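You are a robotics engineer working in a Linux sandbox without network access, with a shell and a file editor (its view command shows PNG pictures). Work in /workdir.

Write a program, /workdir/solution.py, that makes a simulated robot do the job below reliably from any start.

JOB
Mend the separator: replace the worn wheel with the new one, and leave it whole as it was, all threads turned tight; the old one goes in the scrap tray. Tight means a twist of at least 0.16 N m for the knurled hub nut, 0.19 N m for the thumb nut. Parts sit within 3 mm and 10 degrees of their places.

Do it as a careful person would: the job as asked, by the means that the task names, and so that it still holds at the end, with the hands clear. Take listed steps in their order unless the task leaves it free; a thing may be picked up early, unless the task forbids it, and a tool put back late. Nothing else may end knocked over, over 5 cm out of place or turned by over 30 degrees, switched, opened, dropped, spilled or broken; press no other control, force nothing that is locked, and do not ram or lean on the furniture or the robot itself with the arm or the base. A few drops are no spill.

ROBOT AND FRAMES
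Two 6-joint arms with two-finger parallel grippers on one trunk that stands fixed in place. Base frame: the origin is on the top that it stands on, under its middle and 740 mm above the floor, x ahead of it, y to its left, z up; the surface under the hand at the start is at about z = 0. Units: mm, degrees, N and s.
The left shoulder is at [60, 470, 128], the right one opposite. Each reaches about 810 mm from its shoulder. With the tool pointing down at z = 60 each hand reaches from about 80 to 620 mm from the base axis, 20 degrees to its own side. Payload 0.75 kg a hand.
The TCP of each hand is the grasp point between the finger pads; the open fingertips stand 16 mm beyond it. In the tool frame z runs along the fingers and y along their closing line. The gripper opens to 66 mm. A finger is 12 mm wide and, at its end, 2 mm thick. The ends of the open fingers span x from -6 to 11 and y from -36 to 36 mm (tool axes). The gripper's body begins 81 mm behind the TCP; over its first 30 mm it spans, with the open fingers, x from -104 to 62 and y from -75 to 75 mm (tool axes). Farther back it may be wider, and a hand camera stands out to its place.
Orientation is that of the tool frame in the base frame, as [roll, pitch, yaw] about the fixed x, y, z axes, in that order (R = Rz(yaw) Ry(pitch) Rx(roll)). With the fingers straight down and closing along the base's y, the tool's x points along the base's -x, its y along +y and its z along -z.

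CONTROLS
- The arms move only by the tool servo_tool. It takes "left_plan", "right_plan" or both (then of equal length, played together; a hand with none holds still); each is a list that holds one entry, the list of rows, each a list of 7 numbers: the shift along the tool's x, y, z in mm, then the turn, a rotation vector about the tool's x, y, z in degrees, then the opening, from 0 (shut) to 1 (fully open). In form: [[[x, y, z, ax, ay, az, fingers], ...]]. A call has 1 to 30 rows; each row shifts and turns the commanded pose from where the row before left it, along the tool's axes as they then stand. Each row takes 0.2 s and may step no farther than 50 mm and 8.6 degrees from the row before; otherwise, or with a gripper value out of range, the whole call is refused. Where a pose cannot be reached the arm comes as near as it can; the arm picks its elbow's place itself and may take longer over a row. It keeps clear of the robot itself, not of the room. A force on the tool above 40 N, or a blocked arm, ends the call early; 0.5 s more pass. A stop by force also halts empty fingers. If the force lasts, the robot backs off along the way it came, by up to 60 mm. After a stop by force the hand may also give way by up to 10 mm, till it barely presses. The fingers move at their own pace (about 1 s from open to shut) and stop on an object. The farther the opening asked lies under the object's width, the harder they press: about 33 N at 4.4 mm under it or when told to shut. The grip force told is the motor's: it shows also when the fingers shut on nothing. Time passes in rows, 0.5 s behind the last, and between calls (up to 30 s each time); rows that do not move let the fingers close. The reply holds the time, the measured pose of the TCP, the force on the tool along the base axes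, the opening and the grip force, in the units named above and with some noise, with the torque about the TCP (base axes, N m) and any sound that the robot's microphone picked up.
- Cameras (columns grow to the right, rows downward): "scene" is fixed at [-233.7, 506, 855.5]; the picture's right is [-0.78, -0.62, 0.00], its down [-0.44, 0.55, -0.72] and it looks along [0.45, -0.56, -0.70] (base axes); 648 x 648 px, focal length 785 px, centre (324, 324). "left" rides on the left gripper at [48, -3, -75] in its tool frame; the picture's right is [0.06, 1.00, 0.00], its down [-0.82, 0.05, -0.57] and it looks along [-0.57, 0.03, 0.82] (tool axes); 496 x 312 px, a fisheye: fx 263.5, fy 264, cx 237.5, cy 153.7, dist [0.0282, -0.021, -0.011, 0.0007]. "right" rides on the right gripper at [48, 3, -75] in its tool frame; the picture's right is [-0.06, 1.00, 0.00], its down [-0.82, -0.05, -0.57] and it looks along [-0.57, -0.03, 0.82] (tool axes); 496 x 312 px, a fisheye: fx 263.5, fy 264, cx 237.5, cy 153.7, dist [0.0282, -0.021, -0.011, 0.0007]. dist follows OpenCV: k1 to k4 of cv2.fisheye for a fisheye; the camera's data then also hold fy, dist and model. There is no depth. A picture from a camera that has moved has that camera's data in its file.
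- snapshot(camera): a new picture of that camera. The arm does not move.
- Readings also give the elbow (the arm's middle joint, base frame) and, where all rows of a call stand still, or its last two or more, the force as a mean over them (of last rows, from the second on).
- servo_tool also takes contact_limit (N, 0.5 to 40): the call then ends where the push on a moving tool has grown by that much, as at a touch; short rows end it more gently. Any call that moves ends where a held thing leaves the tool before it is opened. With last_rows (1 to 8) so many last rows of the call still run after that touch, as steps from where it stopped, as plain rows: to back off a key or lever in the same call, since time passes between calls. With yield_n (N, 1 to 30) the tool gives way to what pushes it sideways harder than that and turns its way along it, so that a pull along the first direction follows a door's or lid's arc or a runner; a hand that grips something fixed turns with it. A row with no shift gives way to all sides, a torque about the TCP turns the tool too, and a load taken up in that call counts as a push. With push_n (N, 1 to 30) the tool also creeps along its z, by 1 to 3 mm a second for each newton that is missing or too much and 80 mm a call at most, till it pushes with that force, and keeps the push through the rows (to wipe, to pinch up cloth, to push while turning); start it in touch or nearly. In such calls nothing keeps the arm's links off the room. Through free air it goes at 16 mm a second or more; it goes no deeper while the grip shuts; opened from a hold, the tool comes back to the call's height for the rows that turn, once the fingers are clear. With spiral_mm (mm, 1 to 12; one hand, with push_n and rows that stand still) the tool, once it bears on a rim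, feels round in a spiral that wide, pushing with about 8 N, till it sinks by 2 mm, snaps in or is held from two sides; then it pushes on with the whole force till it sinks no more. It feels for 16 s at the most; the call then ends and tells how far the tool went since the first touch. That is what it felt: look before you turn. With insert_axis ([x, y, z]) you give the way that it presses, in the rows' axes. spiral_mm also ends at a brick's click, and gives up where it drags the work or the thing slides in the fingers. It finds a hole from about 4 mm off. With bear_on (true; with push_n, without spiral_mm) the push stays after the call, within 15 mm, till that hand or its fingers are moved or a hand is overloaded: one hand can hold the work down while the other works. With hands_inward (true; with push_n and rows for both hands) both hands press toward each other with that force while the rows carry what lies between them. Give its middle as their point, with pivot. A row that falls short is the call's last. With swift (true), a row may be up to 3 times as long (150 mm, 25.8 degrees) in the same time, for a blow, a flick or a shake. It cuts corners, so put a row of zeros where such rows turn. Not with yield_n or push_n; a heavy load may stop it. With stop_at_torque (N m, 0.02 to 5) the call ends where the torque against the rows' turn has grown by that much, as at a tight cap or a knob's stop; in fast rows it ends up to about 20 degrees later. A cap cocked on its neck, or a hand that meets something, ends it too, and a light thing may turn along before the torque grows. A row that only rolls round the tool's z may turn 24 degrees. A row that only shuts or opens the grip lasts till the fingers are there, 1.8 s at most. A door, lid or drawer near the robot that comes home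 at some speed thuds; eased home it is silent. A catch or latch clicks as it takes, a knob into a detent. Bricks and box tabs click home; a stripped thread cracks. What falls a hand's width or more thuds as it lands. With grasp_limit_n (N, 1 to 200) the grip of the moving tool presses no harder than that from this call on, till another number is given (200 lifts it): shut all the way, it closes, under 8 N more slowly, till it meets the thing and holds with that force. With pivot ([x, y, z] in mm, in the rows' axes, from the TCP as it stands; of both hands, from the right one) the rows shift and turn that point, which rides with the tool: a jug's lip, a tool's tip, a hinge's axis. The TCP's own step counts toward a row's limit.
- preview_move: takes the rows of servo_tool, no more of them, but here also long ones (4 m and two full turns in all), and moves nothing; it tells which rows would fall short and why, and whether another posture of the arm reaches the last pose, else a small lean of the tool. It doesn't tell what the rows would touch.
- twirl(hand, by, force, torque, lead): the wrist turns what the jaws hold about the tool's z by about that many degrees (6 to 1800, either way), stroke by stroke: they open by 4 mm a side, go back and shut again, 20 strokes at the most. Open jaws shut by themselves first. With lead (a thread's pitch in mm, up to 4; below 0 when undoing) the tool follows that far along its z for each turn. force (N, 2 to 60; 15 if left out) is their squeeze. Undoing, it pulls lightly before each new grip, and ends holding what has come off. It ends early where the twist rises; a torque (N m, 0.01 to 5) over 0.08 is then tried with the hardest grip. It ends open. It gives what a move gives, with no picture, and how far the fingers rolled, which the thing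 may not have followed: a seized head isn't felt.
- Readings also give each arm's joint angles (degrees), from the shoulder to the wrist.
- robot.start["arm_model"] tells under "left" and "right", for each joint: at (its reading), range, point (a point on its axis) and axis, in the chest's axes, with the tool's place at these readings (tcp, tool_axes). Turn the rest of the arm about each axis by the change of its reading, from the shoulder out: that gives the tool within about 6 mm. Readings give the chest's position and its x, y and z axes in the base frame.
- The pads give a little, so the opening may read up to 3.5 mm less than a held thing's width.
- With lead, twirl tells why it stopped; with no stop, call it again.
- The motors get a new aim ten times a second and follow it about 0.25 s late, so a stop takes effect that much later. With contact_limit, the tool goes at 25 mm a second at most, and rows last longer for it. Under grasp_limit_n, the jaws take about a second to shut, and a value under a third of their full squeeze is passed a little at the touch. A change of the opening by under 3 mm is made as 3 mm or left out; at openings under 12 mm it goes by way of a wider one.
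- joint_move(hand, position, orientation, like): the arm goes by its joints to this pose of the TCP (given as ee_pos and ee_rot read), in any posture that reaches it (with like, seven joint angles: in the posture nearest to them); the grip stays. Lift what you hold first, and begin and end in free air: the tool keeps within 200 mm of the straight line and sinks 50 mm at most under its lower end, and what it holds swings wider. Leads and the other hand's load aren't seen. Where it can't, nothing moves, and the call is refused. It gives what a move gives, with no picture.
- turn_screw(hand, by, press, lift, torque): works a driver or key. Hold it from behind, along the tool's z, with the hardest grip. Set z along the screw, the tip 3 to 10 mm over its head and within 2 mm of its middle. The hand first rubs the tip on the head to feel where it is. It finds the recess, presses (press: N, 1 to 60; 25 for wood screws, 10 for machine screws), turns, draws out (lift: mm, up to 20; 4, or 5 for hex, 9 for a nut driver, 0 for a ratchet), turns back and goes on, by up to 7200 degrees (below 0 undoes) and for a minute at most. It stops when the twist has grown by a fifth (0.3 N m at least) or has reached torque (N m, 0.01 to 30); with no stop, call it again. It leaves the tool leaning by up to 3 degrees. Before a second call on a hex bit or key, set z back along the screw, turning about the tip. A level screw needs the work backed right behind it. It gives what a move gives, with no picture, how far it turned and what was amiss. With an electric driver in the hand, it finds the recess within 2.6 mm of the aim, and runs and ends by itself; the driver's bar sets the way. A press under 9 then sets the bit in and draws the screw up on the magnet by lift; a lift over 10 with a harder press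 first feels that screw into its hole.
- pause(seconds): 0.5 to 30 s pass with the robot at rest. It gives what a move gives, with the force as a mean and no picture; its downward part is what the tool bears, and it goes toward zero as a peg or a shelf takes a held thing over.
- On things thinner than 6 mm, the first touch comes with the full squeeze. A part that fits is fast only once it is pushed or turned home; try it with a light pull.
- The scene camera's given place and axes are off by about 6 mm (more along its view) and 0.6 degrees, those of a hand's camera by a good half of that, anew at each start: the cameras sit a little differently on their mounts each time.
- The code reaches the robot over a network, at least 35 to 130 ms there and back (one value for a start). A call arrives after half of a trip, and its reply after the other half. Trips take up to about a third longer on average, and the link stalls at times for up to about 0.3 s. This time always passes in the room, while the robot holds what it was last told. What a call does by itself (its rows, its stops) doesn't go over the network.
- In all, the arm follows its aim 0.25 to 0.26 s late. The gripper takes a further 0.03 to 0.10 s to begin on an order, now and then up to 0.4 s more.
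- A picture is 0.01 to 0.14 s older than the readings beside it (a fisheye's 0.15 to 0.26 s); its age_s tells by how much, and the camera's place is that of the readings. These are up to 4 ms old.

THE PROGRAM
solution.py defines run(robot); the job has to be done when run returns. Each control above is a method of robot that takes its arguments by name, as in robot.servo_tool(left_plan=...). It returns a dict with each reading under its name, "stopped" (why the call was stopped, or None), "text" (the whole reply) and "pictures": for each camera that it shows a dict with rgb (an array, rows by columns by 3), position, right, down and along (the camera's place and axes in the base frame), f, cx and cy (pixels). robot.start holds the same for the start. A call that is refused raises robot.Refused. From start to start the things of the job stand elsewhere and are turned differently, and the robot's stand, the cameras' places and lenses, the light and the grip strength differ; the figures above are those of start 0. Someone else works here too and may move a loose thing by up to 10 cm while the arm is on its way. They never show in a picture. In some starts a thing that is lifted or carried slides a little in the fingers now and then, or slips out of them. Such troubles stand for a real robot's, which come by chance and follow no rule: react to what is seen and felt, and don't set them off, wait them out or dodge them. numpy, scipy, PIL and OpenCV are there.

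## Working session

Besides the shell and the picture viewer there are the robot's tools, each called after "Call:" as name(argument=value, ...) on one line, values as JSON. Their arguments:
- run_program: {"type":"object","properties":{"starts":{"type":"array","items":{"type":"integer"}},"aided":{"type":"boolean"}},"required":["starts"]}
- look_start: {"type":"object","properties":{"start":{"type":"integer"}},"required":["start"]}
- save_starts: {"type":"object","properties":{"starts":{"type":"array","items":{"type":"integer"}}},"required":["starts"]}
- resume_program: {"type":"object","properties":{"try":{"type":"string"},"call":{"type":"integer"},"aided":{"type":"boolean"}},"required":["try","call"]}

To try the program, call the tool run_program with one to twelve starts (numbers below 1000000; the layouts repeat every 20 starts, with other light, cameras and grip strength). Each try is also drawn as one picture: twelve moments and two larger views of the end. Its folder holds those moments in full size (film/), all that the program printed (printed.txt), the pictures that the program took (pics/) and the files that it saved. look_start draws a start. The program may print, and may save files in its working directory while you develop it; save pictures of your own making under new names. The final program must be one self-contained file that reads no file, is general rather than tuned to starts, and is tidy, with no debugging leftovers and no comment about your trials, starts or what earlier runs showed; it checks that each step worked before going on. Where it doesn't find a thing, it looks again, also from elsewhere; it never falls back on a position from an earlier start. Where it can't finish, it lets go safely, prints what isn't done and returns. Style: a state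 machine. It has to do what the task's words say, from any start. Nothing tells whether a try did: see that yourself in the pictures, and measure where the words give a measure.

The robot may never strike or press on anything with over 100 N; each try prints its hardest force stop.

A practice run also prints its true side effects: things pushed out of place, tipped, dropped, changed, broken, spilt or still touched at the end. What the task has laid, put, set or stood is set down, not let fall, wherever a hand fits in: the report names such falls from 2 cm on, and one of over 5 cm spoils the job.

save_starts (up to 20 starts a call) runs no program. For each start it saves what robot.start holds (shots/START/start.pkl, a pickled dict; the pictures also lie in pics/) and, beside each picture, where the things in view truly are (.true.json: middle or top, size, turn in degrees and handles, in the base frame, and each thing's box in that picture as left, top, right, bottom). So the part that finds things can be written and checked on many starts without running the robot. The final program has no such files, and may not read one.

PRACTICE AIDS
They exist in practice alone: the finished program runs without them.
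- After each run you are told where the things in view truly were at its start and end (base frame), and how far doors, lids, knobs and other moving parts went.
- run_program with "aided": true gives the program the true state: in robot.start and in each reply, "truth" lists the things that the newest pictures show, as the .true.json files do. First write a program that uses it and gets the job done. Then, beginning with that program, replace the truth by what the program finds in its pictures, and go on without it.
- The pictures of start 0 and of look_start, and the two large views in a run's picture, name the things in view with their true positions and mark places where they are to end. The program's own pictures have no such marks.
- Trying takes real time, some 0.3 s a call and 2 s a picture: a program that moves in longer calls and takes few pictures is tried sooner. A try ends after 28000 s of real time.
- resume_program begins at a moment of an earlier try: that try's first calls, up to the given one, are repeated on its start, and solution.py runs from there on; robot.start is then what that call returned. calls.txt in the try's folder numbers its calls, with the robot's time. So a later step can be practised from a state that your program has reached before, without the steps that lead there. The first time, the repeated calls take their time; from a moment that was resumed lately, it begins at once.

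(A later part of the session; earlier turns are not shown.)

```bash
cd /workdir; cat src/g_bench.py
```

```text
# ------------------------------------------------------------------------------------- bench

WORK_MIDDLE, WORK_REACH = np.array([250.0, 60.0, 0.0]), 380.0     # the part of the table searched
HOVER = 45.0                                # a hand looks at a part from this far off its grasp
TILTS = (0, 20, -20, 38, -38, 45, -45)      # of a hand that takes a part as it lies
# How far a thing may be shifted and turned from where it is thought to be.
ON_TABLE, ON_SEAT, ANYHOW = (4, 4, 1.2, 0.6, 0.6, 8), (0.5, 0.5, 4, 1.5, 1.5, 3), (4, 4, 2.5, 7, 7, 10)
# Looks at the separator that calibrate an arm: how far back, how high, and the hand's yaw.
CALIBRATION = ((45, 225, 0), (85, 190, 0), (50, 195, 50), (50, 195, -60), (35, 185, 0))


def site_of(values):
    x, y, yaw = values[SITE]
    return upright((x, y, 0), yaw)


def stands(placed):
    """Whether a part stands upright on the table, or on the floor of the tray."""
    return lean_of(placed) < 8 and placed[2, 3] < TRAY_FLOOR + 5


def backed_off(tool, distance=HOVER):
    return tool @ pose((0, 0, -distance))


class Bench:
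    """What stands where; how the hands get about in it, and how they find things."""

    def __init__(self, robot):
        self.robot = robot
        self.left, self.right = Arm(robot, "left"), Arm(robot, "right")
        self.trunk = trunk_shape([self.left.shoulder, self.right.shoulder])
        self.base, self.leaflet, self.site = base_shape(), leaflet_shape(), None
        self.tray = Part("scrap tray", tray_shape(), period=180, where=LOST)
        wheel = dict(seat=(0, 0, PLATE_TOP), hold=29, width=30, turns=WHEEL_TURNS, leans=(0, 90, 137, 180))
        self.worn = Part("worn wheel", wheel_shape(27.8), colour=((0, 10), (125, 70)), **wheel)
        self.wheel = Part("new wheel", wheel_shape(28.3, True), period=360, plain=wheel_shape(28.3),
                          colour=((80, 20), (999, 300)), where=LOST, **wheel)
        self.guard = Part("wheel guard", guard_shape(), (0, 0, 112), 31.5, 17.5, period=180)
        thumb = dict(hold=22.5, width=25.5, leans=(0, 47, 90, 180), pitch=1.0, twist=0.19)
        self.stack = [                      # all that goes on after the wheel, in its order
            Part("spacer collar", collar_shape(), (0, 0, 72), 19, 25, leans=(0, 90)),
            Part("hub nut", hub_nut_shape(), (0, 0, 83), 21, 29.5, leans=(0, 90), pitch=1.25, twist=0.16,
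                 colour=((60, -25), (999, 25))),
            self.guard,
            Part("right thumb nut", thumb_nut_shape(), (0, -POST, 117), **thumb),
            Part("left thumb nut", thumb_nut_shape(), (0, POST, 117), **thumb)]
        self.parts = [self.worn, self.wheel, *self.stack]
        self.overview = []                  # the left arm's first views of the table
        self.unknown = []                   # what a hand has met where nothing was known to be

    def seat(self, part, rise=0.0):
        return self.site @ pose(np.add(part.seat, (0, 0, rise)))

    def things(self, but=None):
        """All that is known to stand on the table, as shapes with their poses."""
        known = [] if self.site is None else [(self.base, self.site)]
        return known + [(part.shape, part.pose) for part in (*self.parts, self.tray)
                        if part is not but and part.pose is not None and part.where not in (HELD, LOST)]

    def hiding(self, arm, but):
        """All that may hide a thing from an arm's camera."""
        held = [(arm.load.shape, arm.load_pose)] if arm.load and arm.load is not but else []
        return [(self.trunk, np.eye(4)), *self.things(but), *held]

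    # getting about

    def gap(self, points, but=None):
        """How far these points stay from all that stands about."""
        middle, gaps = points.mean(0), [50.0]
        span = norm(points[:, :2] - middle[:2]).max() + 50
        leaflet = [] if self.site is None else [(self.leaflet, self.site)]
        for shape, placed in [(self.trunk, np.eye(4)), *leaflet, *self.things(but), *self.unknown]:
            if norm(placed[:2, 3] - middle[:2]) < span + shape.radius:
                gaps.append(shape.gap(carry(inverse(placed), points)))
        return min(gaps)

    def hand_gap(self, tool, part, width):
        """The room round a hand that opens on a part; its fingertips need the least."""
        points = hand_points(min(width + 12, FULL_OPEN))
        tips, rest = carry(tool, points[points[:, 2] >= 0]), carry(tool, points[points[:, 2] < 0])
        return min(3 * self.gap(tips, part), self.gap(rest, part), 2 * rest[:, 2].min())

    def route(self, arm, target):
        """Poses that lead to a target: up, across at the lowest clear height or round the pole, down."""
        points = hand_points(min(max(arm.opening, arm.grip * FULL_OPEN), FULL_OPEN))
        if arm.load:
            points = np.vstack([points, carry(arm.offset, arm.load.shape.corners)])

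        def room(tool):
            swept = carry(tool, points)
            return min(self.gap(swept), swept[:, 2].min())

        ends = arm.pose, target
        start, end = (np.r_[one[:2, 3], arm.wrist(one), tilt_of(one)] for one in ends)
        aside = np.maximum((start + end)[:2] / 2, (190, -np.inf))
        detour = [start, np.r_[aside, start[2:]], np.r_[aside, end[2:]], end]
        lowest, best = max(one[2, 3] for one in ends), (-1.0, None)
        for level in [lowest, *(z for z in (100, 140, 170, 185, 210) if z > lowest + 5)]:
            if any(room(shifted(one, (0, 0, rise))) < min(room(one), 2)
                   for one in ends for rise in np.arange(15, level - one[2, 3], 15)):
                break
            for stops in ([start, end], detour):
                way = []
                for one, other in zip(stops, stops[1:]):
                    count = int(max(norm((other - one)[:2]) / 30, norm((other - one)[2:]) / 8)) + 1
                    for x, y, wrist, *tilt in np.linspace(one, other, count + 1)[1 if way else 0:]:
                        place = np.array([x, y, level])
                        place = arm.within_reach(place) if norm(tilt) < 10 else place
                        way.append(hand_down(place, arm.bearing(place) + wrist, tilt))
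                gap = min(map(room, way))
                if gap > 12:
                    return way
                if gap > best[0] + 1:
                    best = gap, way
        if best[0] < 2:
            raise Trouble(f"there is no clear way to {np.round(target[:3, 3])}")
        return best[1]

    def travel(self, arm, target, rest=0):
        other = self.right if arm is self.left else self.left
        if abs(other.place[1] - other.shoulder[1]) > 120:
            self.withdraw(other)
        self.go(arm, target, rest)

    def go(self, arm, target, rest=0):
        way, here = self.route(arm, target), arm.pose
        way = [one for one in way if min(norm(difference(one, end)) for end in (here, target)) > 4]
        arm.move(*way, target, rest=rest)

    def withdraw(self, arm):
        """Take a hand up in front of its own shoulder, out of the other's way."""
        self.go(arm, hand_down((arm.shoulder[0] + 240, 0.93 * arm.shoulder[1], 270)))

    # looking

    def looks(self, arm, place, height, aside=0.0):
        """Views of a place from above and from several sides, as far as the hand has room."""
        farthest = WORK_MIDDLE[0] + 90 if self.site is None else self.site[0, 3] + 40
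        for yaw in (0, -90, 90, 180):
            spot = np.r_[place[:2], height] + rot((0, 0, yaw)) @ (-30, aside, 0)
            spot[0] = min(spot[0], farthest)
            tool = hand_down(arm.within_reach(spot, 15), yaw)
            eye = inverse(tool @ arm.mount(arm.values))
            column, row = Lens(arm.lens_data).project(carry(eye, place))
            if (arm.reaches(tool, 14) and 20 < column < 476 and 25 < row < 200
                    and self.gap(carry(tool, hand_points(FULL_OPEN))) > 15):
                arm.grip = 0.0 if arm.load else 1.0
                self.travel(arm, tool, rest=2)
                yield arm.view()

    def look_at(self, arm, place, height, aside=0.0):
        for view in self.looks(arm, place, height, aside):
            return view
        raise Trouble(f"the {arm.side} hand can't look at {np.round(place)}")

    def nearer(self, place):
        """The arm that is to look at a place: the left one wherever it gets near."""
        above = np.r_[place[:2], 80]
        return self.left if norm(self.left.within_reach(above) - above) < 70 else self.right

    def views(self, near=None):
        """Views of the table, one after the other, each with the middle and reach to search."""
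        if near is None:
            yield from ((view, WORK_MIDDLE, WORK_REACH) for view in self.overview)
        else:
            near, arm = np.r_[near[:2], 0], self.nearer(near)
            aside = -170 if arm.load else 0
            yield from ((view, near, 170.0) for view in islice(self.looks(arm, near, 220, aside), 2))
            self.withdraw(arm)
        data = self.robot.snapshot(camera="scene")["pictures"]["scene"]
        yield View(Picture(data), Lens(data), camera_pose(data)), WORK_MIDDLE, WORK_REACH
        for arm, rows in ((self.left, (250, 20)), (self.right, (-200,))):
            for y in rows:
                for x in (360, 260, 160, 70):
                    place = np.array([x, y, 0.0])
                    yield from ((view, place, 260.0) for view in islice(self.looks(arm, place, 220), 1))

    def measure(self, view, part, guess, others):
        """Fit a part near a guess. Gives how well it fits, from 0 to 1, and its pose."""
        shape = part.plain or part.shape
        if not stands(guess):
            placed, support = view.fit(shape, guess, ANYHOW, others, pivot=pose(part.middle(guess)))
        else:
            placed, support = view.fit(shape, guess, ON_TABLE, others, reaches=(8, 5, 3, 2))
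        if stands(placed):
            placed = upright(placed[:3, 3], yaw_of(placed))
            if part.plain and support > 0.5:
                placed = view.best_turn(part.shape, placed, np.arange(0, 360, 2.5))
                placed = view.fit(part.shape, placed, (1, 1, 0.5, 0.1, 0.1, 2), others)[0]
        least, most = part.colour
        colour = view.colour(shape, placed)
        return support * ((least < colour) & (colour < most)).all(), placed

    def vacant(self, part, placed):
        """Whether a part can lie so: in front of the leaflet, in nothing else, and not in the air."""
        middle = part.middle(placed)
        if middle[0] > self.site[0, 3] + 160:
            return False
        corners = carry(placed, part.shape.corners)
        return part is self.tray or (self.gap(middle[None], part) > 1
                                     and min(corners[:, 2].min(), self.gap(corners, part)) < 8)

    def sight(self, arm, view, part, reach):
        """A thing's pose, sought within `reach` of where it was; None if it isn't there."""
        last = part.pose
        middle = part.middle(last) * (1, 1, 0)
        turns = np.arange(-30, 31, 6) if part.period == 180 or lean_of(last) > 20 else (0,)
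        rests = [upright((0, 0, 0), turn) @ shifted(last, -middle) for turn in turns]
        for _, guess in view.search(part.plain or part.shape, middle, reach, rests):
            if self.vacant(part, guess):
                support, placed = self.measure(view, part, guess, self.hiding(arm, part))
                if support > 0.6:
                    return placed
        return None

    def likely(self, arm, view, part, centre, reach, leans):
        """Where, and at what lean, a view may show a part: (merit, pose), the best first."""
        areas = [(centre, reach, leans)]
        if len(leans) > 1 or part is self.guard:
            levels = [PLATE_TOP + 1, PLATE_TOP + 10] + [117.0] * (self.guard.where == SEATED)
            middle = centre if reach < 80 else self.site[:3, 3]
            if norm((centre - self.site[:3, 3])[:2]) < reach + 80:
                areas += [(np.r_[middle[:2], z], min(reach, 80), (*leans, 25)) for z in levels]
        found = []
        for middle, span, tried in areas:
            for lean in tried:
                for score, guess in view.search(part.plain or part.shape, middle, span, part.rests(lean)):
                    if score > 0.22 and self.vacant(part, guess):
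                        support, placed = self.measure(view, part, guess, self.hiding(arm, part))
                        found.append((score + support + 0.05 * stands(placed), placed))
        return sorted(found, key=lambda entry: -entry[0])

    def locate(self, part):
        """Find a thing: near where it was last, then everywhere; then look at it more closely."""
        last = part.pose
        leans = (0,) if last is None else part.leans
        tried = []
        for view, centre, reach in self.views(None if last is None else last[:3, 3]):
            for merit, guess in self.likely(self.left, view, part, centre, reach, leans)[:3]:
                place = part.middle(guess)
                if merit < 0.95 or any(norm(place - one) < 25 for one in tried):
                    continue
                tried.append(place)
                arm = self.ready(self.nearer(place))
                height, aside = max(place[2] + 100, 165), -170 if arm.load else 0
                for close in islice(self.looks(arm, place, height, aside), 2):
                    found = self.likely(arm, close, part, place * (1, 1, 0), 40, leans)
                    if found and found[0][0] > 1.05:
                        return found[0][1]
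        raise Trouble(f"the {part.name} can't be found")

    def see_seated(self, view, part, rises=(0.0,)):
        """How far a part stands above its seat, on its peg; None if it isn't seen there."""
        shape, others = part.plain or part.shape, self.things(part)
        fits = [view.fit(shape, self.seat(part, rise), ON_SEAT, others) for rise in rises]
        placed, support = max(fits, key=lambda fit: fit[1])
        return placed[2, 3] - part.seat[2] if support > 0.6 and lean_of(placed) < 6 else None

    def see_grip(self, arm):
        """Measure the part in the fingers; whether it could be made out."""
        view, part, tool = arm.view(), arm.load, arm.pose
        guess, pinch = arm.load_pose, tool @ pose((0, 0, TIP - 3))
        marked = part.period and lean_of(guess) < 20
        shape = part.shape if marked else part.plain or part.shape
        shifts = grid((4.8, 0.6), (1.2, 0.6), (9, 1.5))
        scores = view.scores([(shape, guess)], shifts @ tool[:3, :3].T) - 0.004 * norm(shifts)
        start = shifts[scores.argmax()]
        if marked:
            moved = shifted(guess, tool[:3, :3] @ start)
            guess = shifted(view.best_turn(shape, moved, np.arange(-12, 12.1, 1.5)), -tool[:3, :3] @ start)
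        placed, support = view.fit(shape, guess, (3, 1, 4, 1.5, 4, 3), (), start, pinch)
        change = difference(placed, guess)
        if abs(change[2]) < 1.8 and norm(change[3:5]) < 3:
            placed, support = view.fit(shape, guess, (2, 1, 0.6, 0.7, 0.7, 3), (), start * (1, 1, 0), pinch)
        if support > 0.5:
            arm.offset = inverse(tool) @ placed
        return support > 0.5

    def in_tray(self, part):
        return (np.abs(carry(inverse(self.tray.pose), part.middle(part.pose))) < (50, 65, 35)).all()

    def note(self, part, placed):
        """Note where a thing was seen, and what that means for it."""
        if placed is None:
            part.where = LOST
            return
        part.pose, part.where = placed, LOOSE
        if part is self.worn and self.in_tray(part):
            part.where = SCRAPPED
        elif part is not self.tray and (self.in_tray(part) or self.fitting_grasp(part, placed) is None):
            part.where = ASTRAY

    # the separator

    def find_separator(self):
        """Find the separator by its guard, and calibrate the left arm on it."""
        guard = pose(self.guard.seat)
        rests = [upright((0, 0, guard[2, 3]), yaw) for yaw in range(-18, 19, 6)]
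        start = self.left.view(self.robot.start["pictures"]["left"]), WORK_MIDDLE, WORK_REACH
        for view, centre, reach in chain([start], self.views()):
            for score, guess in view.search(self.guard.shape, centre, reach, rests, 1):
                if score > 0.5 and self.calibrate(self.left, guess @ inverse(guard)):
                    return
        raise Trouble("the separator can't be found")

    def calibrate(self, arm, guess):
        """Calibrate an arm on views of the separator; the left one also fixes its place."""
        before = arm.values.copy(), arm.covariance.copy()
        mounted = [part for part in self.parts if part.where == SEATED]
        sought = self.guard if self.guard in mounted else None

        def things(values, _):
            site = site_of(values)
            return [(part.shape, site @ pose(part.seat)) for part in mounted] + [(self.base, site)]

        arm.values[SITE] = *guess[:2, 3], yaw_of(guess)
        if arm is self.right:
            arm.covariance[SITE, SITE] = np.diag([1.5, 1.5, 0.3]) ** 2
        good, taken = 0, []
        for back, height, turn in CALIBRATION:
            site = site_of(arm.values)
            yaw = turn if arm is self.left else 70 + 0.7 * turn
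            place = carry(site @ upright((0, 0, 0), yaw), (-back, 0, height))
            arm.grip = 1.0
            self.travel(arm, hand_down(arm.within_reach(place, 15), yaw_of(site) + yaw), rest=2)
            view, start = arm.view(), arm.values.copy()
            taken.append((view, arm.joints))
            if not good:
                shifts = grid((39, 1.5), (39, 1.5), (16, 4))
                mark = (sought.shape, site @ pose(sought.seat)) if sought else (self.base, site)
                shift = shifts[view.scores([mark], shifts, most=80).argmax()]
                start[SITE][:2] += shift[:2]
                start[STAND][0] -= shift[2]
            reaches = (10, 8, 6, 4, 3, 2, 2) if good < 2 else (6, 4, 3, 2, 2)
            good += arm.learn(view.picture, things, start, reaches)
        if good < 4:
            arm.values, arm.covariance = before
            return False
        if arm is self.left:
            self.site = site_of(arm.values)
            self.overview = [View(view.picture, view.lens, arm.true_pose(joints) @ arm.mount(arm.values))
                             for view, joints in (taken[2], taken[3], taken[0])]
            for part in mounted:
                part.pose = self.seat(part)
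        arm.calibrated = True
        return True

    def ready(self, arm):
        if not arm.calibrated and not self.calibrate(arm, self.site):
            raise Trouble(f"the {arm.side} arm can't be calibrated")
        return arm

    # choosing

    def feasible(self, arm, part, tool, width, room=8.0):
        return (arm.reaches(tool) and arm.reaches(backed_off(tool))
                and self.hand_gap(tool, part, width) > room)

    def fitting_grasp(self, part, placed):
        """A pose in which the left hand can take a standing part, and then put it on."""
        seat = self.seat(part)
        for turn in part.turns if stands(placed) else ():
            tool = part.grasp(placed, yaw_of(placed) + turn)
            if (self.feasible(self.left, part, tool, part.width)
                    and (not part.period or self.left.reaches(part.grasp(seat, yaw_of(seat) + turn)))):
                return tool
        return None

    def any_grasp(self, arm, part, placed, room):
        """A tool pose on a part, as nearly from its top as there is room for, and the width there."""
        axis = placed[:3, 2]
        if norm(axis[:2]) < 0.4:
            yaws = arm.bearing(placed[:3, 3]) + np.array(ANY_TURN)
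        else:
            turns = (0, 180, 90, -90) if abs(axis[2]) < 0.4 else (0, 180)
            yaws = np.degrees(np.arctan2(axis[1], axis[0])) + np.array(turns)
        grasps = [part.pinch(placed, yaw, tilt) for yaw in yaws for tilt in TILTS]
        for tool, width in sorted(grasps, key=lambda grasp: round(self.askew(part, placed, grasp[0]) / 6)):
            if self.feasible(arm, part, tool, width, room):
                return tool, width
        return None

    def rough_grasp(self, part):
        """An arm that gets at a part as it lies, its tool pose, and the width there."""
        for room in (10, 3):
            grasps = [(arm, self.any_grasp(arm, part, part.pose, room)) for arm in (self.left, self.right)]
            grasps = [(arm, *grasp) for arm, grasp in grasps if grasp]
            if grasps:
                return min(grasps, key=lambda grasp: round(self.askew(part, part.pose, grasp[1]) / 12))
        raise Trouble(f"no hand gets at the {part.name}")

    @staticmethod
    def askew(part, placed, tool):
        """The angle between the fingers and the way down a part's axis."""
        angle = 180 - lean_of(inverse(tool) @ placed)
        return min(angle, 180 - angle) if part.leans[-1] == 90 else angle

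    def releases(self, arm):
        """How the held part can be set down, as (its pose on letting go, its pose at rest).

        It is turned toward upright as far as the table leaves room for the tilted hand; failing that,
        onto its side.
        """
        part, tool = arm.load, hand_down((0, 0, 0))
        held, hand = tool @ arm.offset, hand_points(arm.opening + 14)
        if part.leans[-1] == 90 and held[2, 2] < 0:
            held = held @ pose(2 * part.shape.middle, (180, 0, 0))
            arm.offset = inverse(tool) @ held
        axis = held[:3, 2]
        for goal, slack in (((0, 0, 1), 30), (unit(axis * (1, 1, 0)), 8), ((0, 0, -1), 30), (axis, 1)):
            angle = np.degrees(np.arccos(np.clip(axis @ goal, -1, 1)))
            pivot = unit(np.cross(axis, goal))
            for turn in np.arange(min(angle, 51), angle - slack, -3):
                placed = part.grounded(pose(turn=turn * pivot) @ held)
                if carry(placed @ inverse(arm.offset), hand[hand[:, 2] < 0])[:, 2].min() > 9:
                    rest = part.grounded(pose(turn=angle * pivot) @ held)
                    yield [shifted(one, -part.middle(one) * (1, 1, 0)) for one in (placed, rest)]
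                    break

    def free_spot(self, arm):
        """Where to set the held part down: on the robot's side of the separator, with room round it."""
        part, centre = arm.load, self.site[:3, 3]
        spots = centre + grid((280, 20), (280, 20), (0, 1))
        spots = spots[(spots[:, 0] > 50) & (spots[:, 0] < centre[0] + 20)]
        spots = sorted(spots, key=lambda spot: norm(spot - centre - (-40, 40, 0)))
        spots = [spot for spot in spots if self.gap(spot + np.array([(0, 0, 5), (0, 0, 20)])) > 40]
        for room, (release, rest) in product((32, 12), self.releases(arm)):
            for spot, yaw in product(spots, range(0, -360, -45)):
                placed, resting = upright(spot, yaw) @ release, upright(spot, yaw) @ rest
                if (self.gap(carry(resting, part.shape.corners)) > room
                        and self.feasible(arm, part, placed @ inverse(arm.offset), arm.span, room / 2.5)
                        and (room < 20 or self.handy(part, resting))):
                    return placed, resting
        raise Trouble(f"there is no room for the {part.name}")

    def handy(self, part, placed):
        """Whether a part that lies so can be taken as is needed next, and is in no other's way."""
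        if stands(placed):
            if self.fitting_grasp(part, placed) is None:
                return False
        else:
            grasp = self.any_grasp(self.left, part, placed, 8)
            if grasp is None or self.askew(part, placed, grasp[0]) > lean_of(placed) - 35:
                return False
        self.unknown.append((part.shape, placed))
        sooner = [other for other in self.parts[:self.parts.index(part)] if other.where == LOOSE]
        free = all(self.fitting_grasp(other, other.pose) is not None for other in sooner)
        self.unknown.pop()
        return free
```

```bash
cd /workdir; cat src/h_job.py
```

```text
# --------------------------------------------------------------------------------------- job

THREAD_TURNS = 6.0                          # a nut leaves its thread after about so many turns
STROKE = 2 * WRIST_LIMIT
TWIST_MARGIN = 0.10                         # nuts are turned this much tighter than they must be
SEAT_MARGIN = 3.2                           # a part measured higher than this isn't on its seat
MOST_TROUBLES, MOST_REPEATS, MOST_STEPS = 20, 4, 200


class Job:
    """The state machine. Each state is a method, and returns the next one, or None at the end."""

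    def __init__(self, robot):
        self.robot, self.bench = robot, Bench(robot)
        self.arm, self.part = self.bench.left, None     # the arm at work, and the part in question
        self.drags = []                     # the wrist's own friction, as read in free turns

    def run(self):
        state, troubles = self.survey, Counter()
        for _ in range(MOST_STEPS):
            try:
                state = state()
            except (Trouble, self.robot.Refused) as trouble:
                print(f"{state.__name__}: {trouble}")
                troubles[str(trouble)] += 1
                hopeless = troubles[str(trouble)] >= MOST_REPEATS or sum(troubles.values()) > MOST_TROUBLES
                state = None if hopeless else self.recover
            if state is None:
                break
        self.finish()

    # states

    def survey(self):
        """Calibrate the hand cameras, and find the separator."""
        bench = self.bench
        for arm in (bench.left, bench.right):
            if not arm.find_fingers(self.robot.start["pictures"][arm.side]):
                bench.withdraw(arm)
                if not arm.find_fingers():
                    raise Trouble(f"the {arm.side} camera doesn't see its fingers")
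        bench.find_separator()
        return self.choose

    def choose(self):
        """Pick the next step from where the parts are."""
        bench = self.bench
        if bench.site is None:
            return self.survey
        self.arm = bench.left
        for (where, state), part in product(((LOST, self.find), (ASTRAY, self.fetch)), (bench.tray, *bench.parts)):
            if part.where == where:
                self.part = part
                return state
        if bench.worn.where == SEATED:
            self.part = [part for part in bench.parts if part.where == SEATED][-1]
            return self.unscrew if self.part.pitch else self.lift_off
        if bench.worn.where != SCRAPPED:
            self.part = bench.worn
            return self.fetch
        for part in (bench.wheel, *bench.stack):
            self.part = part
            if part.where != SEATED:
                return self.fetch
            if part.pitch and not part.tight:
                return self.screw_down
        return self.inspect

    def find(self):
        """Look for a thing whose place isn't known: on its peg, if it was near that, or elsewhere."""
        bench, part = self.bench, self.part
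        seat = bench.seat(part)[:3, 3]
        if part is not bench.tray and part.pose is not None and norm(part.pose[:2, 3] - seat[:2]) < 25:
            view = bench.look_at(bench.left, seat, max(part.peg + 55, 170))
            rise = bench.see_seated(view, part, range(0, 17, 4))
            if rise is not None:
                return self.found_on_peg(rise)
        bench.note(part, bench.locate(part))
        return self.choose

    def unscrew(self):
        """Turn a nut back, stroke by stroke, till a light pull lifts it."""
        arm, part = self.arm, self.part
        part.tight = False
        self.approach(arm.bearing(part.pose[:3, 3]) - WRIST_LIMIT)
        for _ in range(13):
            self.regrip(-WRIST_LIMIT)
            arm.roll(STROKE)
            if arm.moment[2] > -0.2:
                self.follow_thread(STROKE)
            if self.turns_left() > 0.85 * THREAD_TURNS and self.comes_free():
                return self.draw_off
        raise Trouble(f"the {part.name} doesn't come off")

    def lift_off(self):
        """Take hold of a part that only rests on its seat."""
        part = self.part
        yaw = yaw_of(part.pose) + part.turns[0]
        self.approach(yaw)
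        self.arm.settle(part.grasp(part.pose, yaw))
        self.close_on_part(part.width)
        return self.draw_off

    def draw_off(self):
        """Draw the gripped part up, clear of its stud or spindle."""
        bench, arm, part = self.bench, self.arm, self.part
        self.take_up()
        above = bench.seat(part, part.peg + 10 - part.seat[2])
        arm.move(part.grasp(above, yaw_of(arm.pose)), step=5)
        return self.scrap if part is bench.worn else self.park

    def park(self):
        """Set the held part down on a free spot of the table, as nearly upright as can be."""
        bench, part = self.bench, self.part
        placed, resting = bench.free_spot(self.arm)
        if not self.set_down(placed, resting):
            bench.unknown.append((part.shape, resting))
            return self.park
        return self.choose

    def scrap(self):
        """Set the worn wheel down in the scrap tray."""
        bench, arm, part, tray = self.bench, self.arm, self.part, self.bench.tray
        bench.note(tray, bench.sight(arm, bench.look_at(arm, tray.pose[:3, 3], 175, -170), tray, 20))
        if tray.where == LOST:
            bench.note(tray, bench.locate(tray))
        for turn in ANY_TURN:
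            held = hand_down((0, 0, 0), yaw_of(tray.pose) + turn) @ arm.offset
            placed = part.grounded(shifted(held, tray.pose[:3, 3] - part.middle(held)), TRAY_FLOOR)
            if bench.feasible(arm, part, placed @ inverse(arm.offset), arm.span):
                if not self.set_down(placed, placed):
                    raise Trouble("something is in the way at the scrap tray")
                return self.choose
        raise Trouble("the hand has no room at the scrap tray")

    def fetch(self):
        """Look at a part from close by, and pick it up."""
        bench, part = self.bench, self.part
        tool = bench.fitting_grasp(part, part.pose) if part.where == LOOSE else None
        direct = tool is not None
        arm, tool, width = (bench.left, tool, part.width) if direct else bench.rough_grasp(part)
        self.arm = bench.ready(arm)
        arm.grip = (width + 16) / FULL_OPEN
        bench.travel(arm, backed_off(tool), rest=2)
        last, seen = part.pose, bench.sight(arm, arm.view(), part, 22)
        bench.note(part, seen)
        if seen is None:
            return self.choose
        shift, turn = part.middle(seen) - part.middle(last), difference(seen, last)[5]
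        if norm(shift) > 8 or abs(turn) > (8 if stands(seen) else 20):
            return self.choose
        tool = shifted(tool, shift, (0, 0, turn))
        arm.grip = (width + 12) / FULL_OPEN
        arm.move(backed_off(tool, 20))
        self.reach_round(tool)
        arm.settle(tool)
        self.close_on_part(width)
        self.take_up()
        arm.move(backed_off(arm.pose, 32), step=12)
        if part is bench.worn and arm is bench.left:
            return self.scrap
        return self.put_on if direct else self.park

    def put_on(self):
        """Thread the held part over its stud or spindle, and push it down as far as it goes."""
        bench, arm, part = self.bench, self.arm, self.part
        seat = bench.seat(part)
        hand = arm.bearing(seat[:3, 3]) + WRIST_LIMIT if part.pitch else yaw_of(seat)
        yaw = yaw_of(seat) if part.period else hand - yaw_of(arm.pose) + yaw_of(arm.load_pose)

        def tool(height):
            return upright((*seat[:2, 3], height), yaw) @ inverse(arm.offset)

        def rise():
            return arm.load_pose[2, 3] - seat[2, 3]

        bench.travel(arm, tool(part.peg + 18), rest=1)
        bench.see_grip(arm)
        if (abs(arm.offset[2, 3] - part.hold) > 5 or lean_of(arm.offset) < 175
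                or part.pitch and norm(arm.offset[:2, 3]) > 2.8):
            print(f"the {part.name} sits badly in the fingers")
            return self.park
        arm.move(tool(part.peg + 4), step=8)
        arm.settle(tool(part.peg + 3), within=0.5, height=1.8)
        if part.pitch:
            arm.push(8, spiral_mm=3)
            return self.start_thread
        arm.push(6)
        if rise() > PIN_TOP - PLATE_TOP + 2.5 or rise() > SEAT_MARGIN and part is not bench.wheel:
            arm.push(8, spiral_mm=3.5)
        for turn in (6, -12, 19, -26) if part is bench.wheel else ():
            if rise() > SEAT_MARGIN:        # it rests on the drive pin: feel for the pin's hole
                arm.roll(turn, step=1.0, push_n=6, stop_at_torque=0.2)
                arm.push(8)
        if rise() > SEAT_MARGIN:
            raise Trouble(f"the {part.name} stops above its seat")
        self.let_go()
        return self.check_seated

    def start_thread(self):
        """Give a nut its first turn under a light push, and try it with a pull."""
        arm, part = self.arm, self.part
        offset, arm.load = arm.offset, None
        part.where, part.pose = SEATED, self.bench.seat(part, THREAD_TURNS * part.pitch)
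        arm.roll(-WRIST_LIMIT - arm.wrist(arm.pose), step=16, push_n=5, stop_at_torque=0.15)
        if arm.stopped:
            print(f"the {part.name} is cocked on its thread")
            return self.unscrew
        if not arm.opening > part.width - 6:
            part.where = LOST
        elif self.comes_free():
            arm.load, arm.offset, part.where = part, offset, HELD
        else:
            self.follow_thread(-STROKE)
            return self.screw_down
        raise Trouble(f"the {part.name} hasn't taken its thread")

    def screw_down(self):
        """Run a nut down with a light grip till the twist rises; then turn it tight."""
        arm, part = self.arm, self.part
        if norm(arm.place - part.grasp(part.pose, 0)[:3, 3]) > 8:
            self.approach(arm.bearing(part.pose[:3, 3]) + WRIST_LIMIT)
        early = 0
        for _ in range(10):
            self.regrip(WRIST_LIMIT, force=14)
            arm.roll(-STROKE, step=20, stop_at_torque=0.1)
            self.follow_thread(arm.wrist(arm.pose) - WRIST_LIMIT)
            stiff = arm.stopped or arm.moment[2] > self.drag() + 0.1
            if stiff and self.turns_left() > 2:
                early += 1
                if early > 2:
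                    break
            elif (stiff or self.turns_left() == 0) and self.tighten():
                part.tight = True
                self.let_go()
                return self.check_seated
        print(f"the {part.name} doesn't run down")
        self.let_go()
        return self.check_seated

    def check_seated(self):
        """See from above how the part just put on sits."""
        bench, part = self.bench, self.part
        rise = bench.see_seated(self.arm.view(), part)
        if rise is None or rise > SEAT_MARGIN:
            view = bench.look_at(self.arm, part.pose[:3, 3], 185)
            rise = bench.see_seated(view, part, (0, 4, 8))
        return self.choose if rise is None or rise < SEAT_MARGIN else self.found_on_peg(rise)

    def inspect(self):
        """A last look at the scrap tray and the worn wheel in it."""
        bench, arm = self.bench, self.arm
        view = bench.look_at(arm, bench.tray.pose[:3, 3], 175)
        for part in (bench.tray, bench.worn):
            bench.note(part, bench.sight(arm, view, part, 30))
        return None if bench.worn.where == SCRAPPED and bench.tray.where == LOOSE else self.choose

    def recover(self):
        """After a trouble: draw the hand back, and carry on with what it still holds."""
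        arm = self.arm
        if not arm.load and arm.grip == 0:
            arm.open(arm.opening + 12, grasp_limit_n=200)
        away = backed_off(arm.pose, np.clip(175 - arm.place[2], 0, 65))
        if norm(tilt_of(away)) < 10:
            away = hand_down(arm.within_reach(np.r_[arm.place[:2], away[2, 3]]), yaw_of(away))
        arm.move(away, step=6)
        if not arm.load:
            return self.choose
        self.part = arm.load
        return self.park

    def finish(self):
        """Set down what is still held, take the hands clear, and tell what isn't done."""
        bench = self.bench
        for arm in (self.arm, bench.left, bench.right):
            self.arm, self.part = arm, arm.load
            steps = [self.recover, self.park] if arm.load else []
            for step in (*steps, self.recover if arm.grip == 0 else None, lambda: bench.withdraw(arm)):
                try:
                    if step:
                        step()
                except (Trouble, self.robot.Refused) as trouble:
                    print(f"finish: {trouble}")
                    arm.load = None
        undone = [] if bench.worn.where == SCRAPPED else ["the worn wheel isn't in the scrap tray"]
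        for part in (bench.wheel, *bench.stack):
            if part.where != SEATED:
                undone.append(f"the {part.name} isn't on its seat")
            elif part.pitch and not part.tight:
                undone.append(f"the {part.name} hasn't been turned tight")
        print("Not done: " + "; ".join(undone) + "." if undone else "The separator is mended.")

    # what several states share

    def found_on_peg(self, rise):
        """Note how high a part was seen on its peg. One that isn't down is taken off again."""
        part = self.part
        part.where, part.tight = SEATED, False
        if rise < SEAT_MARGIN:
            part.pose = self.bench.seat(part)
            return self.choose
        print(f"the {part.name} stands {rise:.0f} mm above its seat")
        part.pose = self.bench.seat(part, rise)
        return self.unscrew if part.pitch else self.lift_off

    def approach(self, yaw):
        """Bring the open fingers down round the part on its peg."""
        arm, part = self.arm, self.part
        if arm.grip == 0:
            arm.open(part.width + 12)
        arm.grip = (part.width + 12) / FULL_OPEN
        self.bench.travel(arm, part.grasp(part.pose, yaw, 22))
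        self.reach_round(part.grasp(part.pose, yaw))

    def reach_round(self, tool):
        """Go the last bit to a grasp, feeling for anything in the way."""
        self.arm.lower(tool, tool[2, 3] + 4, limit=12)
        if self.arm.place[2] > tool[2, 3] + 5:
            self.part.where = LOST
            raise Trouble(f"the fingers met something above the {self.part.name}")

    def close_on_part(self, width, force=200):
        self.arm.shut(force)
        if not width - 6 < self.arm.opening < width + 2.5:
            self.part.where, self.part.tight = LOST, False
            raise Trouble(f"the fingers missed the {self.part.name}")

    def take_up(self):
        """Note that the gripped part now goes with the hand, midway between the fingers."""
        arm, part = self.arm, self.part
        arm.load, part.where = part, HELD
        arm.offset = inverse(arm.pose) @ part.pose
        arm.offset[1, 3] -= part.middle(arm.offset)[1]

    def let_go(self):
        arm, part = self.arm, self.part
        arm.open(part.width + 12, grasp_limit_n=200)
        part.where, part.pose = SEATED, self.bench.seat(part)
        arm.move(part.grasp(part.pose, yaw_of(arm.pose), 40), step=15, rest=1)

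    def set_down(self, placed, resting):
        """Lower the held part into a pose, let go and look at it. False if something is in the way."""
        bench, arm, part = self.bench, self.arm, self.part
        in_hand = inverse(arm.offset)

        def tool(above):
            return shifted(placed, (0, 0, above)) @ in_hand

        def height():
            return carry(arm.load_pose, part.shape.corners)[:, 2].min() - level

        level = carry(placed, part.shape.corners)[:, 2].min()
        bench.travel(arm, tool(34 if level > 1 else 22), rest=1)
        bench.see_grip(arm)
        floor = arm.place[2] - height()
        arm.lower(shifted(tool(0), (0, 0, floor - tool(0)[2, 3] - 8)), floor + 2.5)
        if height() > 9:
            arm.move(tool(50), step=12)
            return False
        part.pose = shifted(resting, (part.middle(arm.load_pose) - part.middle(placed)) * (1, 1, 0))
        part.where = LOOSE
        arm.open(arm.opening + 15)
        arm.move(backed_off(arm.pose), step=15, rest=1)
        bench.note(part, bench.sight(arm, arm.view(), part, 20))
        return True

    def regrip(self, wrist, force=200):
        """Let go of the nut, turn the wrist to this angle, and take the nut again."""
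        arm, part = self.arm, self.part
        if arm.grip == 0:
            arm.open(part.width + 11)
        turn = wrist - arm.wrist(arm.pose)
        if abs(turn) > 5:
            arm.roll(turn)
        if abs(turn) > 90:
            self.drags.append(-arm.moment[2] * np.sign(turn))
        arm.settle(part.grasp(part.pose, yaw_of(arm.pose)), within=1.2, height=1.5, tries=4)
        self.close_on_part(part.width, force)

    def drag(self):
        return max(float(np.mean(self.drags)), 0.03) if self.drags else 0.08

    def turns_left(self):
        """How many turns a nut stands above its seat."""
        return (self.part.pose[2, 3] - self.part.seat[2]) / self.part.pitch

    def follow_thread(self, turn):
        """Note how far a nut has risen, or sunk, by a turn."""
        turns = np.clip(self.turns_left() + turn / 360, 0, THREAD_TURNS)
        self.part.pose = self.bench.seat(self.part, turns * self.part.pitch)

    def comes_free(self):
        """Pull lightly at the gripped nut; whether it came up."""
        arm, part = self.arm, self.part
        start, pulled = arm.place, 0.0
        for pull in (4.5, 2, 2, 2, 2, 2):
            arm.nudge((0, 0, pull))
            pulled += pull
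            if arm.place[2] > start[2] + 2.5:
                part.pose = shifted(part.pose, arm.place - start)
                return True
            if arm.force[2] < -10:
                break
        arm.nudge((0, 0, -pulled), step=6)
        return False

    def tighten(self):
        """Turn the nut on in small steps with the full grip; whether the twist has reached its goal.

        Where the fingers slip short of the margin, a twist well above the least will do.
        """
        arm, part = self.arm, self.part
        self.regrip(max(arm.wrist(arm.pose), 0))
        least, twists = part.twist + self.drag(), [0.0]
        while arm.wrist(arm.pose) > 10 - WRIST_LIMIT and len(twists) < 30:
            arm.roll(-np.clip((least + TWIST_MARGIN - twists[-1]) / 0.04, 2, 6), step=3, rest=3)
            twists.append(arm.moment[2])
            if np.mean(twists[-2:]) > least + TWIST_MARGIN:
                return True
        return np.mean(sorted(twists)[-5:]) > least + TWIST_MARGIN / 2


def run(robot):
    Job(robot).run()
```

```bash
cd /workdir; for f in dev/trace.py dev/off.py dev/build.py dev/hooks.py dev/ed.py dev/mont.py dev/py; do echo "## $f"; cat $f; done; ls runs
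```

```text
## dev/trace.py

# ---- dev tracing
def _fmt(a): return np.array2string(np.asarray(a),precision=1,suppress_small=True,separator=',').replace(' ','')
def _truth(robot,part):
    key={'hub nut':'knurled hub nut'}.get(part.name,'thumb nut' if 'thumb' in part.name else part.name)
    return ' '.join(f"T{_fmt(t['centre'][:2])}z{t['foot_top_z'][0]:.0f}y{t['yaw']:.0f}t{t['tilt']}" for t in (robot.truth or []) if t['name']==key and 'centre' in t)
def _state(job):
    b=job.bench
    return dict(site=b.site,parts=[(p.where,p.pose,p.tight) for p in (*b.parts,b.tray)],drags=job.drags,arm=job.arm.side,part=job.part and job.part.name,
        arms={a.side:dict({k:getattr(a,k) for k in('values','covariance','calibrated','grip','offset','command','joints','opening','force','moment')},load=a.load and a.load.name) for a in(b.left,b.right)})
def _restore(job,s):
    b=job.bench; b.site=s['site']; job.drags=s['drags']; names={p.name:p for p in (*b.parts,b.tray)}
    for p,v in zip((*b.parts,b.tray),s['parts']): p.where,p.pose,p.tight=v
    for a in(b.left,b.right):
        a.__dict__.update(s['arms'][a.side]); a.load=names.get(a.load)
    job.arm=getattr(b,s['arm']); job.part=names.get(s['part'])
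STATES='survey find unscrew lift_off draw_off park scrap fetch put_on start_thread screw_down check_seated inspect recover finish'.split()
def _wrap_state(name):
    f=getattr(Job,name)
    def g(self):
        r=self.robot
        print(f'== {name} [{self.part and self.part.name}] call {r.n} t {r.t:.0f}',flush=True)
        os.makedirs('states',exist_ok=True); pickle.dump((name,_state(self)),open(f'states/{r.n}_{name}.pkl','wb'))
        return f(self)
    g.__name__=name; setattr(Job,name,g)
for _n in dir(Job):
    if _n in STATES or _n in globals().get('MORE_STATES',()): _wrap_state(_n)
def _after(cls,name,say):
    f=getattr(cls,name)
    def g(self,*a,**k):
        out=f(self,*a,**k); s=say(self,out,*a,**k)
        if s: print('   '+s,flush=True)
        return out
    setattr(cls,name,g)
_last={}
def _fit_say(v,out,shape,guess,spread,*a,**k):
    _last['fit']=f'sup {out[1]:.2f} d{_fmt(difference(out[0],guess))}'; _last.setdefault('all',[]).append(_last['fit']); _last['v']=(v,shape,out[0])
def _pic(tag,robot):
    if 'v' in _last:
        v,shape,P=_last.pop('v'); os.makedirs('seen',exist_ok=True); cv2.imwrite(f'seen/{robot.n:03}_{tag}.jpg',overlay(v.picture,v.lens,v.near([(shape,P)]))[...,::-1])
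    return ' | '.join(_last.pop('all',[]))
_after(View,'fit',_fit_say)
_after(Bench,'sight',lambda b,out,arm,view,part,guess,reach,*a,**k:f"sight {arm.side} {part.name} -> {None if out is None else _fmt(np.r_[out[:3,3],yaw_of(out)])} {_truth(b.robot,part)} {_pic('sight',b.robot)}")
_after(Bench,'see_seated',lambda b,out,view,part,*a,**k:f"seated {part.name} -> {out} {_truth(b.robot,part)} {_pic('seated',b.robot)}")
_after(Bench,'see_grip',lambda b,out,arm:f"grip {_fmt(out)} off {_fmt(arm.offset[:3,3])} at {_fmt(np.r_[arm.load_pose[:3,3],yaw_of(arm.load_pose)])} {_truth(b.robot,arm.load)} {_pic('grip',b.robot)}")
_after(Bench,'calibrate',lambda b,out,arm,guess:f"calibrate {arm.side} {out} {_fmt(arm.values)} {_truth(b.robot,b.guard)}")
def _rd(a):
    T=a.pose; s=f"[{a.robot.n}] tcp {_fmt(T[:3,3])} w {a.wrist(T):.0f} op {a.opening} F {_fmt(a.force)} Mz {a.moment[2]:.2f}"
    if a.load: s+=f' load {_fmt(a.load_pose[:3,3])}'
    return s+(' STOP' if a.stopped else '')
_after(Arm,'lower',lambda a,out,t,*x,**k:f"lower {_rd(a)} err {_fmt(difference(a.pose,t))}")
_after(Arm,'nudge',lambda a,out,s,*x,**k:f"nudge {_fmt(s)} {_rd(a)}")
_after(Arm,'roll',lambda a,out,s,*x,**k:f"roll {s:.0f} {_rd(a)}" if a.grip==0 else None)
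_after(Arm,'shut',lambda a,out,*x,**k:f"shut {_rd(a)} sq {a.robot.last[a.side+'_finger_force']}")
_after(Arm,'settle',lambda a,out,t,within=.7,*x,**k:f"settle [{a.robot.n}] err {_fmt(difference(a.pose,t))}" if within<1 else None)
_after(Arm,'play',lambda a,out,*x,**k:f"spiral {_rd(a)}" if 'spiral_mm' in k else None)
def run(robot):
    robot=Recorder(robot); resume=globals().get('RESUME')
    if resume:
        folder,n,name=resume; now=robot.start; robot.start=pickle.load(open(f'/workdir/runs/{folder}/start.pkl','rb')); robot.n=n
    pickle.dump(robot.start,open('start.pkl','wb'))
    job=Job(robot)
    if resume:
        _restore(job,pickle.load(open(f'/workdir/runs/{folder}/states/{n}_{name}.pkl','rb'))[1]); job.survey=getattr(job,name)
    job.run(); print('drags',_fmt(np.array(job.drags)*100),'END t',robot.t,'cpu',round(time.process_time()))
MOST_TROUBLES=2
## dev/off.py
import sys,glob,pickle; sys.path.insert(0,'/workdir/dev')
from lib import *
class Fake:
    Refused=Exception
    def __init__(s,start): s.start=start
_logs={}
def log(run):
    if run not in _logs:
        _logs.clear(); _logs[run]=read_log(f'/workdir/runs/{run}/log.pkl')
    return _logs[run]
def states(run):
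    return sorted((int(f.split('/')[-1].split('_')[0]),f) for f in glob.glob(f'/workdir/runs/{run}/states/*.pkl'))
def bench_at(run,n,after=False):
    """Bench with the state saved last before call n (or first after), arms at the readings of call n."""
    L=log(run); b=Bench(Fake(pickle.load(open(f'/workdir/runs/{run}/start.pkl','rb'))))
    S=states(run); f=[f for k,f in S if k>=n][0] if after else [f for k,f in S if k<n][-1]
    s=pickle.load(open(f,'rb'))[1]; b.site=s['site']; names={p.name:p for p in (*b.parts,b.tray)}
    for p,v in zip((*b.parts,b.tray),s['parts']): p.where,p.pose,p.tight=v[:3]
    m=n
    while 'left_ee_pos' not in L[m][2]: m-=1
    for a in (b.left,b.right):
        a.__dict__.update(s['arms'][a.side]); a.load=names.get(a.load); a.take(dict(stopped=None,text='',**{k:v for k,v in L[m][2].items() if k not in('stopped','text')}))
    return b
def view_at(run,n,after=False):
    b=bench_at(run,n,after); r=log(run)[n][2]; side=list(r['pictures'])[0]; d=r['pictures'][side]
    if side=='scene': return b,None,View(Picture(d),Lens(d),camera_pose(d))
    arm=getattr(b,side); return b,arm,arm.view(d)
def snaps(run): return [n for n,(name,kw,r) in enumerate(log(run)) if name=='snapshot']
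def rectify(view,frame,half,z=0,res=6):
    """Picture of the plane at height z of a frame; x up, y left."""
    a=np.arange(half,-half,-1/res); X,Y=np.meshgrid(a,a,indexing='ij'); P=carry(view.to_camera@frame,np.stack([X,Y,0*X+z],-1))
    px=view.lens.project(P).astype(np.float32); img=cv2.remap(view.picture.rgb,px,None,cv2.INTER_CUBIC)
    return (255*np.clip(img/230,0,1)**.8).astype(np.uint8)
def tile(imgs,cols):
    h=max(i.shape[0] for i in imgs); w=max(i.shape[1] for i in imgs); rows=-(-len(imgs)//cols); out=np.zeros((h*rows,w*cols,3),np.uint8)
    for k,i in enumerate(imgs): out[k//cols*h:k//cols*h+i.shape[0],k%cols*w:k%cols*w+i.shape[1]]=i
    return out
## dev/build.py
import sys,glob
files=sorted(glob.glob('/workdir/src/*.py'))
lib=''.join(open(f).read() for f in files)
open('/workdir/dev/lib.py','w').write(lib+open('/workdir/dev/hooks.py').read())
if len(sys.argv)>1 and sys.argv[1]=='lib': sys.exit()
out=lib
if len(sys.argv)>1: out+=open('/workdir/dev/hooks.py').read()+''.join(open(f).read() for f in sys.argv[1:])
open('/workdir/solution.py','w').write(out.rstrip()+'\n')
## dev/hooks.py

# ---- dev hooks
import pickle, os, time, sys
np.set_printoptions(precision=2,suppress=True,linewidth=200)
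class Recorder:
    def __init__(s,robot):
        s.robot=robot; s.start=robot.start; s.Refused=robot.Refused; s.n=0; s.f=open('log.pkl','wb'); pickle.dump(('start',{},robot.start),s.f); s.truth=robot.start.get('truth'); s.t=0; s.last=robot.start
    def __getattr__(s,name):
        def call(**kw):
            r=getattr(s.robot,name)(**kw); s.n+=1; pickle.dump((name,kw,r),s.f); s.f.flush()
            if r.get('truth'): s.truth=r['truth']
            if 't' in r: s.t=r['t']; s.last=r
            extra=[l for l in r['text'].split('\n') if not l.startswith(('left_','right_','chest','t:','taken','stops so far','left joints allow','right joints allow','hardest press'))]
            if extra and not (r['stopped'] and 'asked' in r['stopped']): print('   [%d %s]'%(s.n,name),(r['stopped'] or ' | '.join(extra))[:300])
            return r
        return call
def overlay(picture,lens,things,scale=2):
    img=cv2.resize((255*np.clip(picture.rgb/230,0,1)**.8).astype(np.uint8),None,fx=scale,fy=scale,interpolation=cv2.INTER_CUBIC)
    for i in range(len(things)):
        for p in seen_edges(picture,lens,things,i)[1]:
            cv2.circle(img,tuple(np.round(((p+.5)*scale-.5)*16).astype(int)),14,[(0,255,0),(255,0,255),(255,255,0),(0,255,255)][i%4],-1,cv2.LINE_AA,4)
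    return img
def save_img(name,img): cv2.imwrite(name,img[...,::-1])
def read_log(path):
    out=[]
    with open(path,'rb') as f:
        while True:
            try: out.append(pickle.load(f))
            except EOFError: return out
## dev/ed.py
def sub(p,*pairs):
    p='/workdir/'+p; s=open(p).read()
    for a,b in pairs:
        assert s.count(a)==1,(p,a,s.count(a)); s=s.replace(a,b)
    open(p,'w').write(s)
def between(p,a,b,new):
    p='/workdir/'+p; s=open(p).read(); assert s.count(a)==1,(a,s.count(a)); i=s.index(a); j=s.index(b,i) if b else len(s)
    open(p,'w').write(s[:i]+new+s[j:])
## dev/mont.py
import sys
from PIL import Image, ImageDraw
def mont(files,out,cols=2,scale=1.0,crop=None):
    ims=[Image.open(f).convert('RGB') for f in files]
    if crop: ims=[i.crop(crop) for i in ims]
    ims=[i.resize((int(i.width*scale),int(i.height*scale)),Image.BICUBIC) for i in ims]
    w=max(i.width for i in ims);h=max(i.height for i in ims)
    M=Image.new('RGB',(w*cols,h*((len(ims)+cols-1)//cols)))
    for k,i in enumerate(ims):
        ImageDraw.Draw(i).text((2,i.height-12),files[k].split('/')[-1],fill=(255,0,255))
        M.paste(i,((k%cols)*w,(k//cols)*h))
    M.save(out)
if __name__=='__main__':
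    mont(sys.argv[4:],sys.argv[1],int(sys.argv[2]),float(sys.argv[3]))
## dev/py
#!/bin/bash
PYTHONPATH=/workdir/dev:$PYTHONPATH exec python3 "$@"
002_start0
003_start0
003_start3
003_start5
004_start0
004_start3
005_start0
006_start0
007_start0
008_start0
009_start0
010_start0
010_start15
010_start4
011_start0
011_start1
011_start11
011_start15
011_start4
011_start7
```

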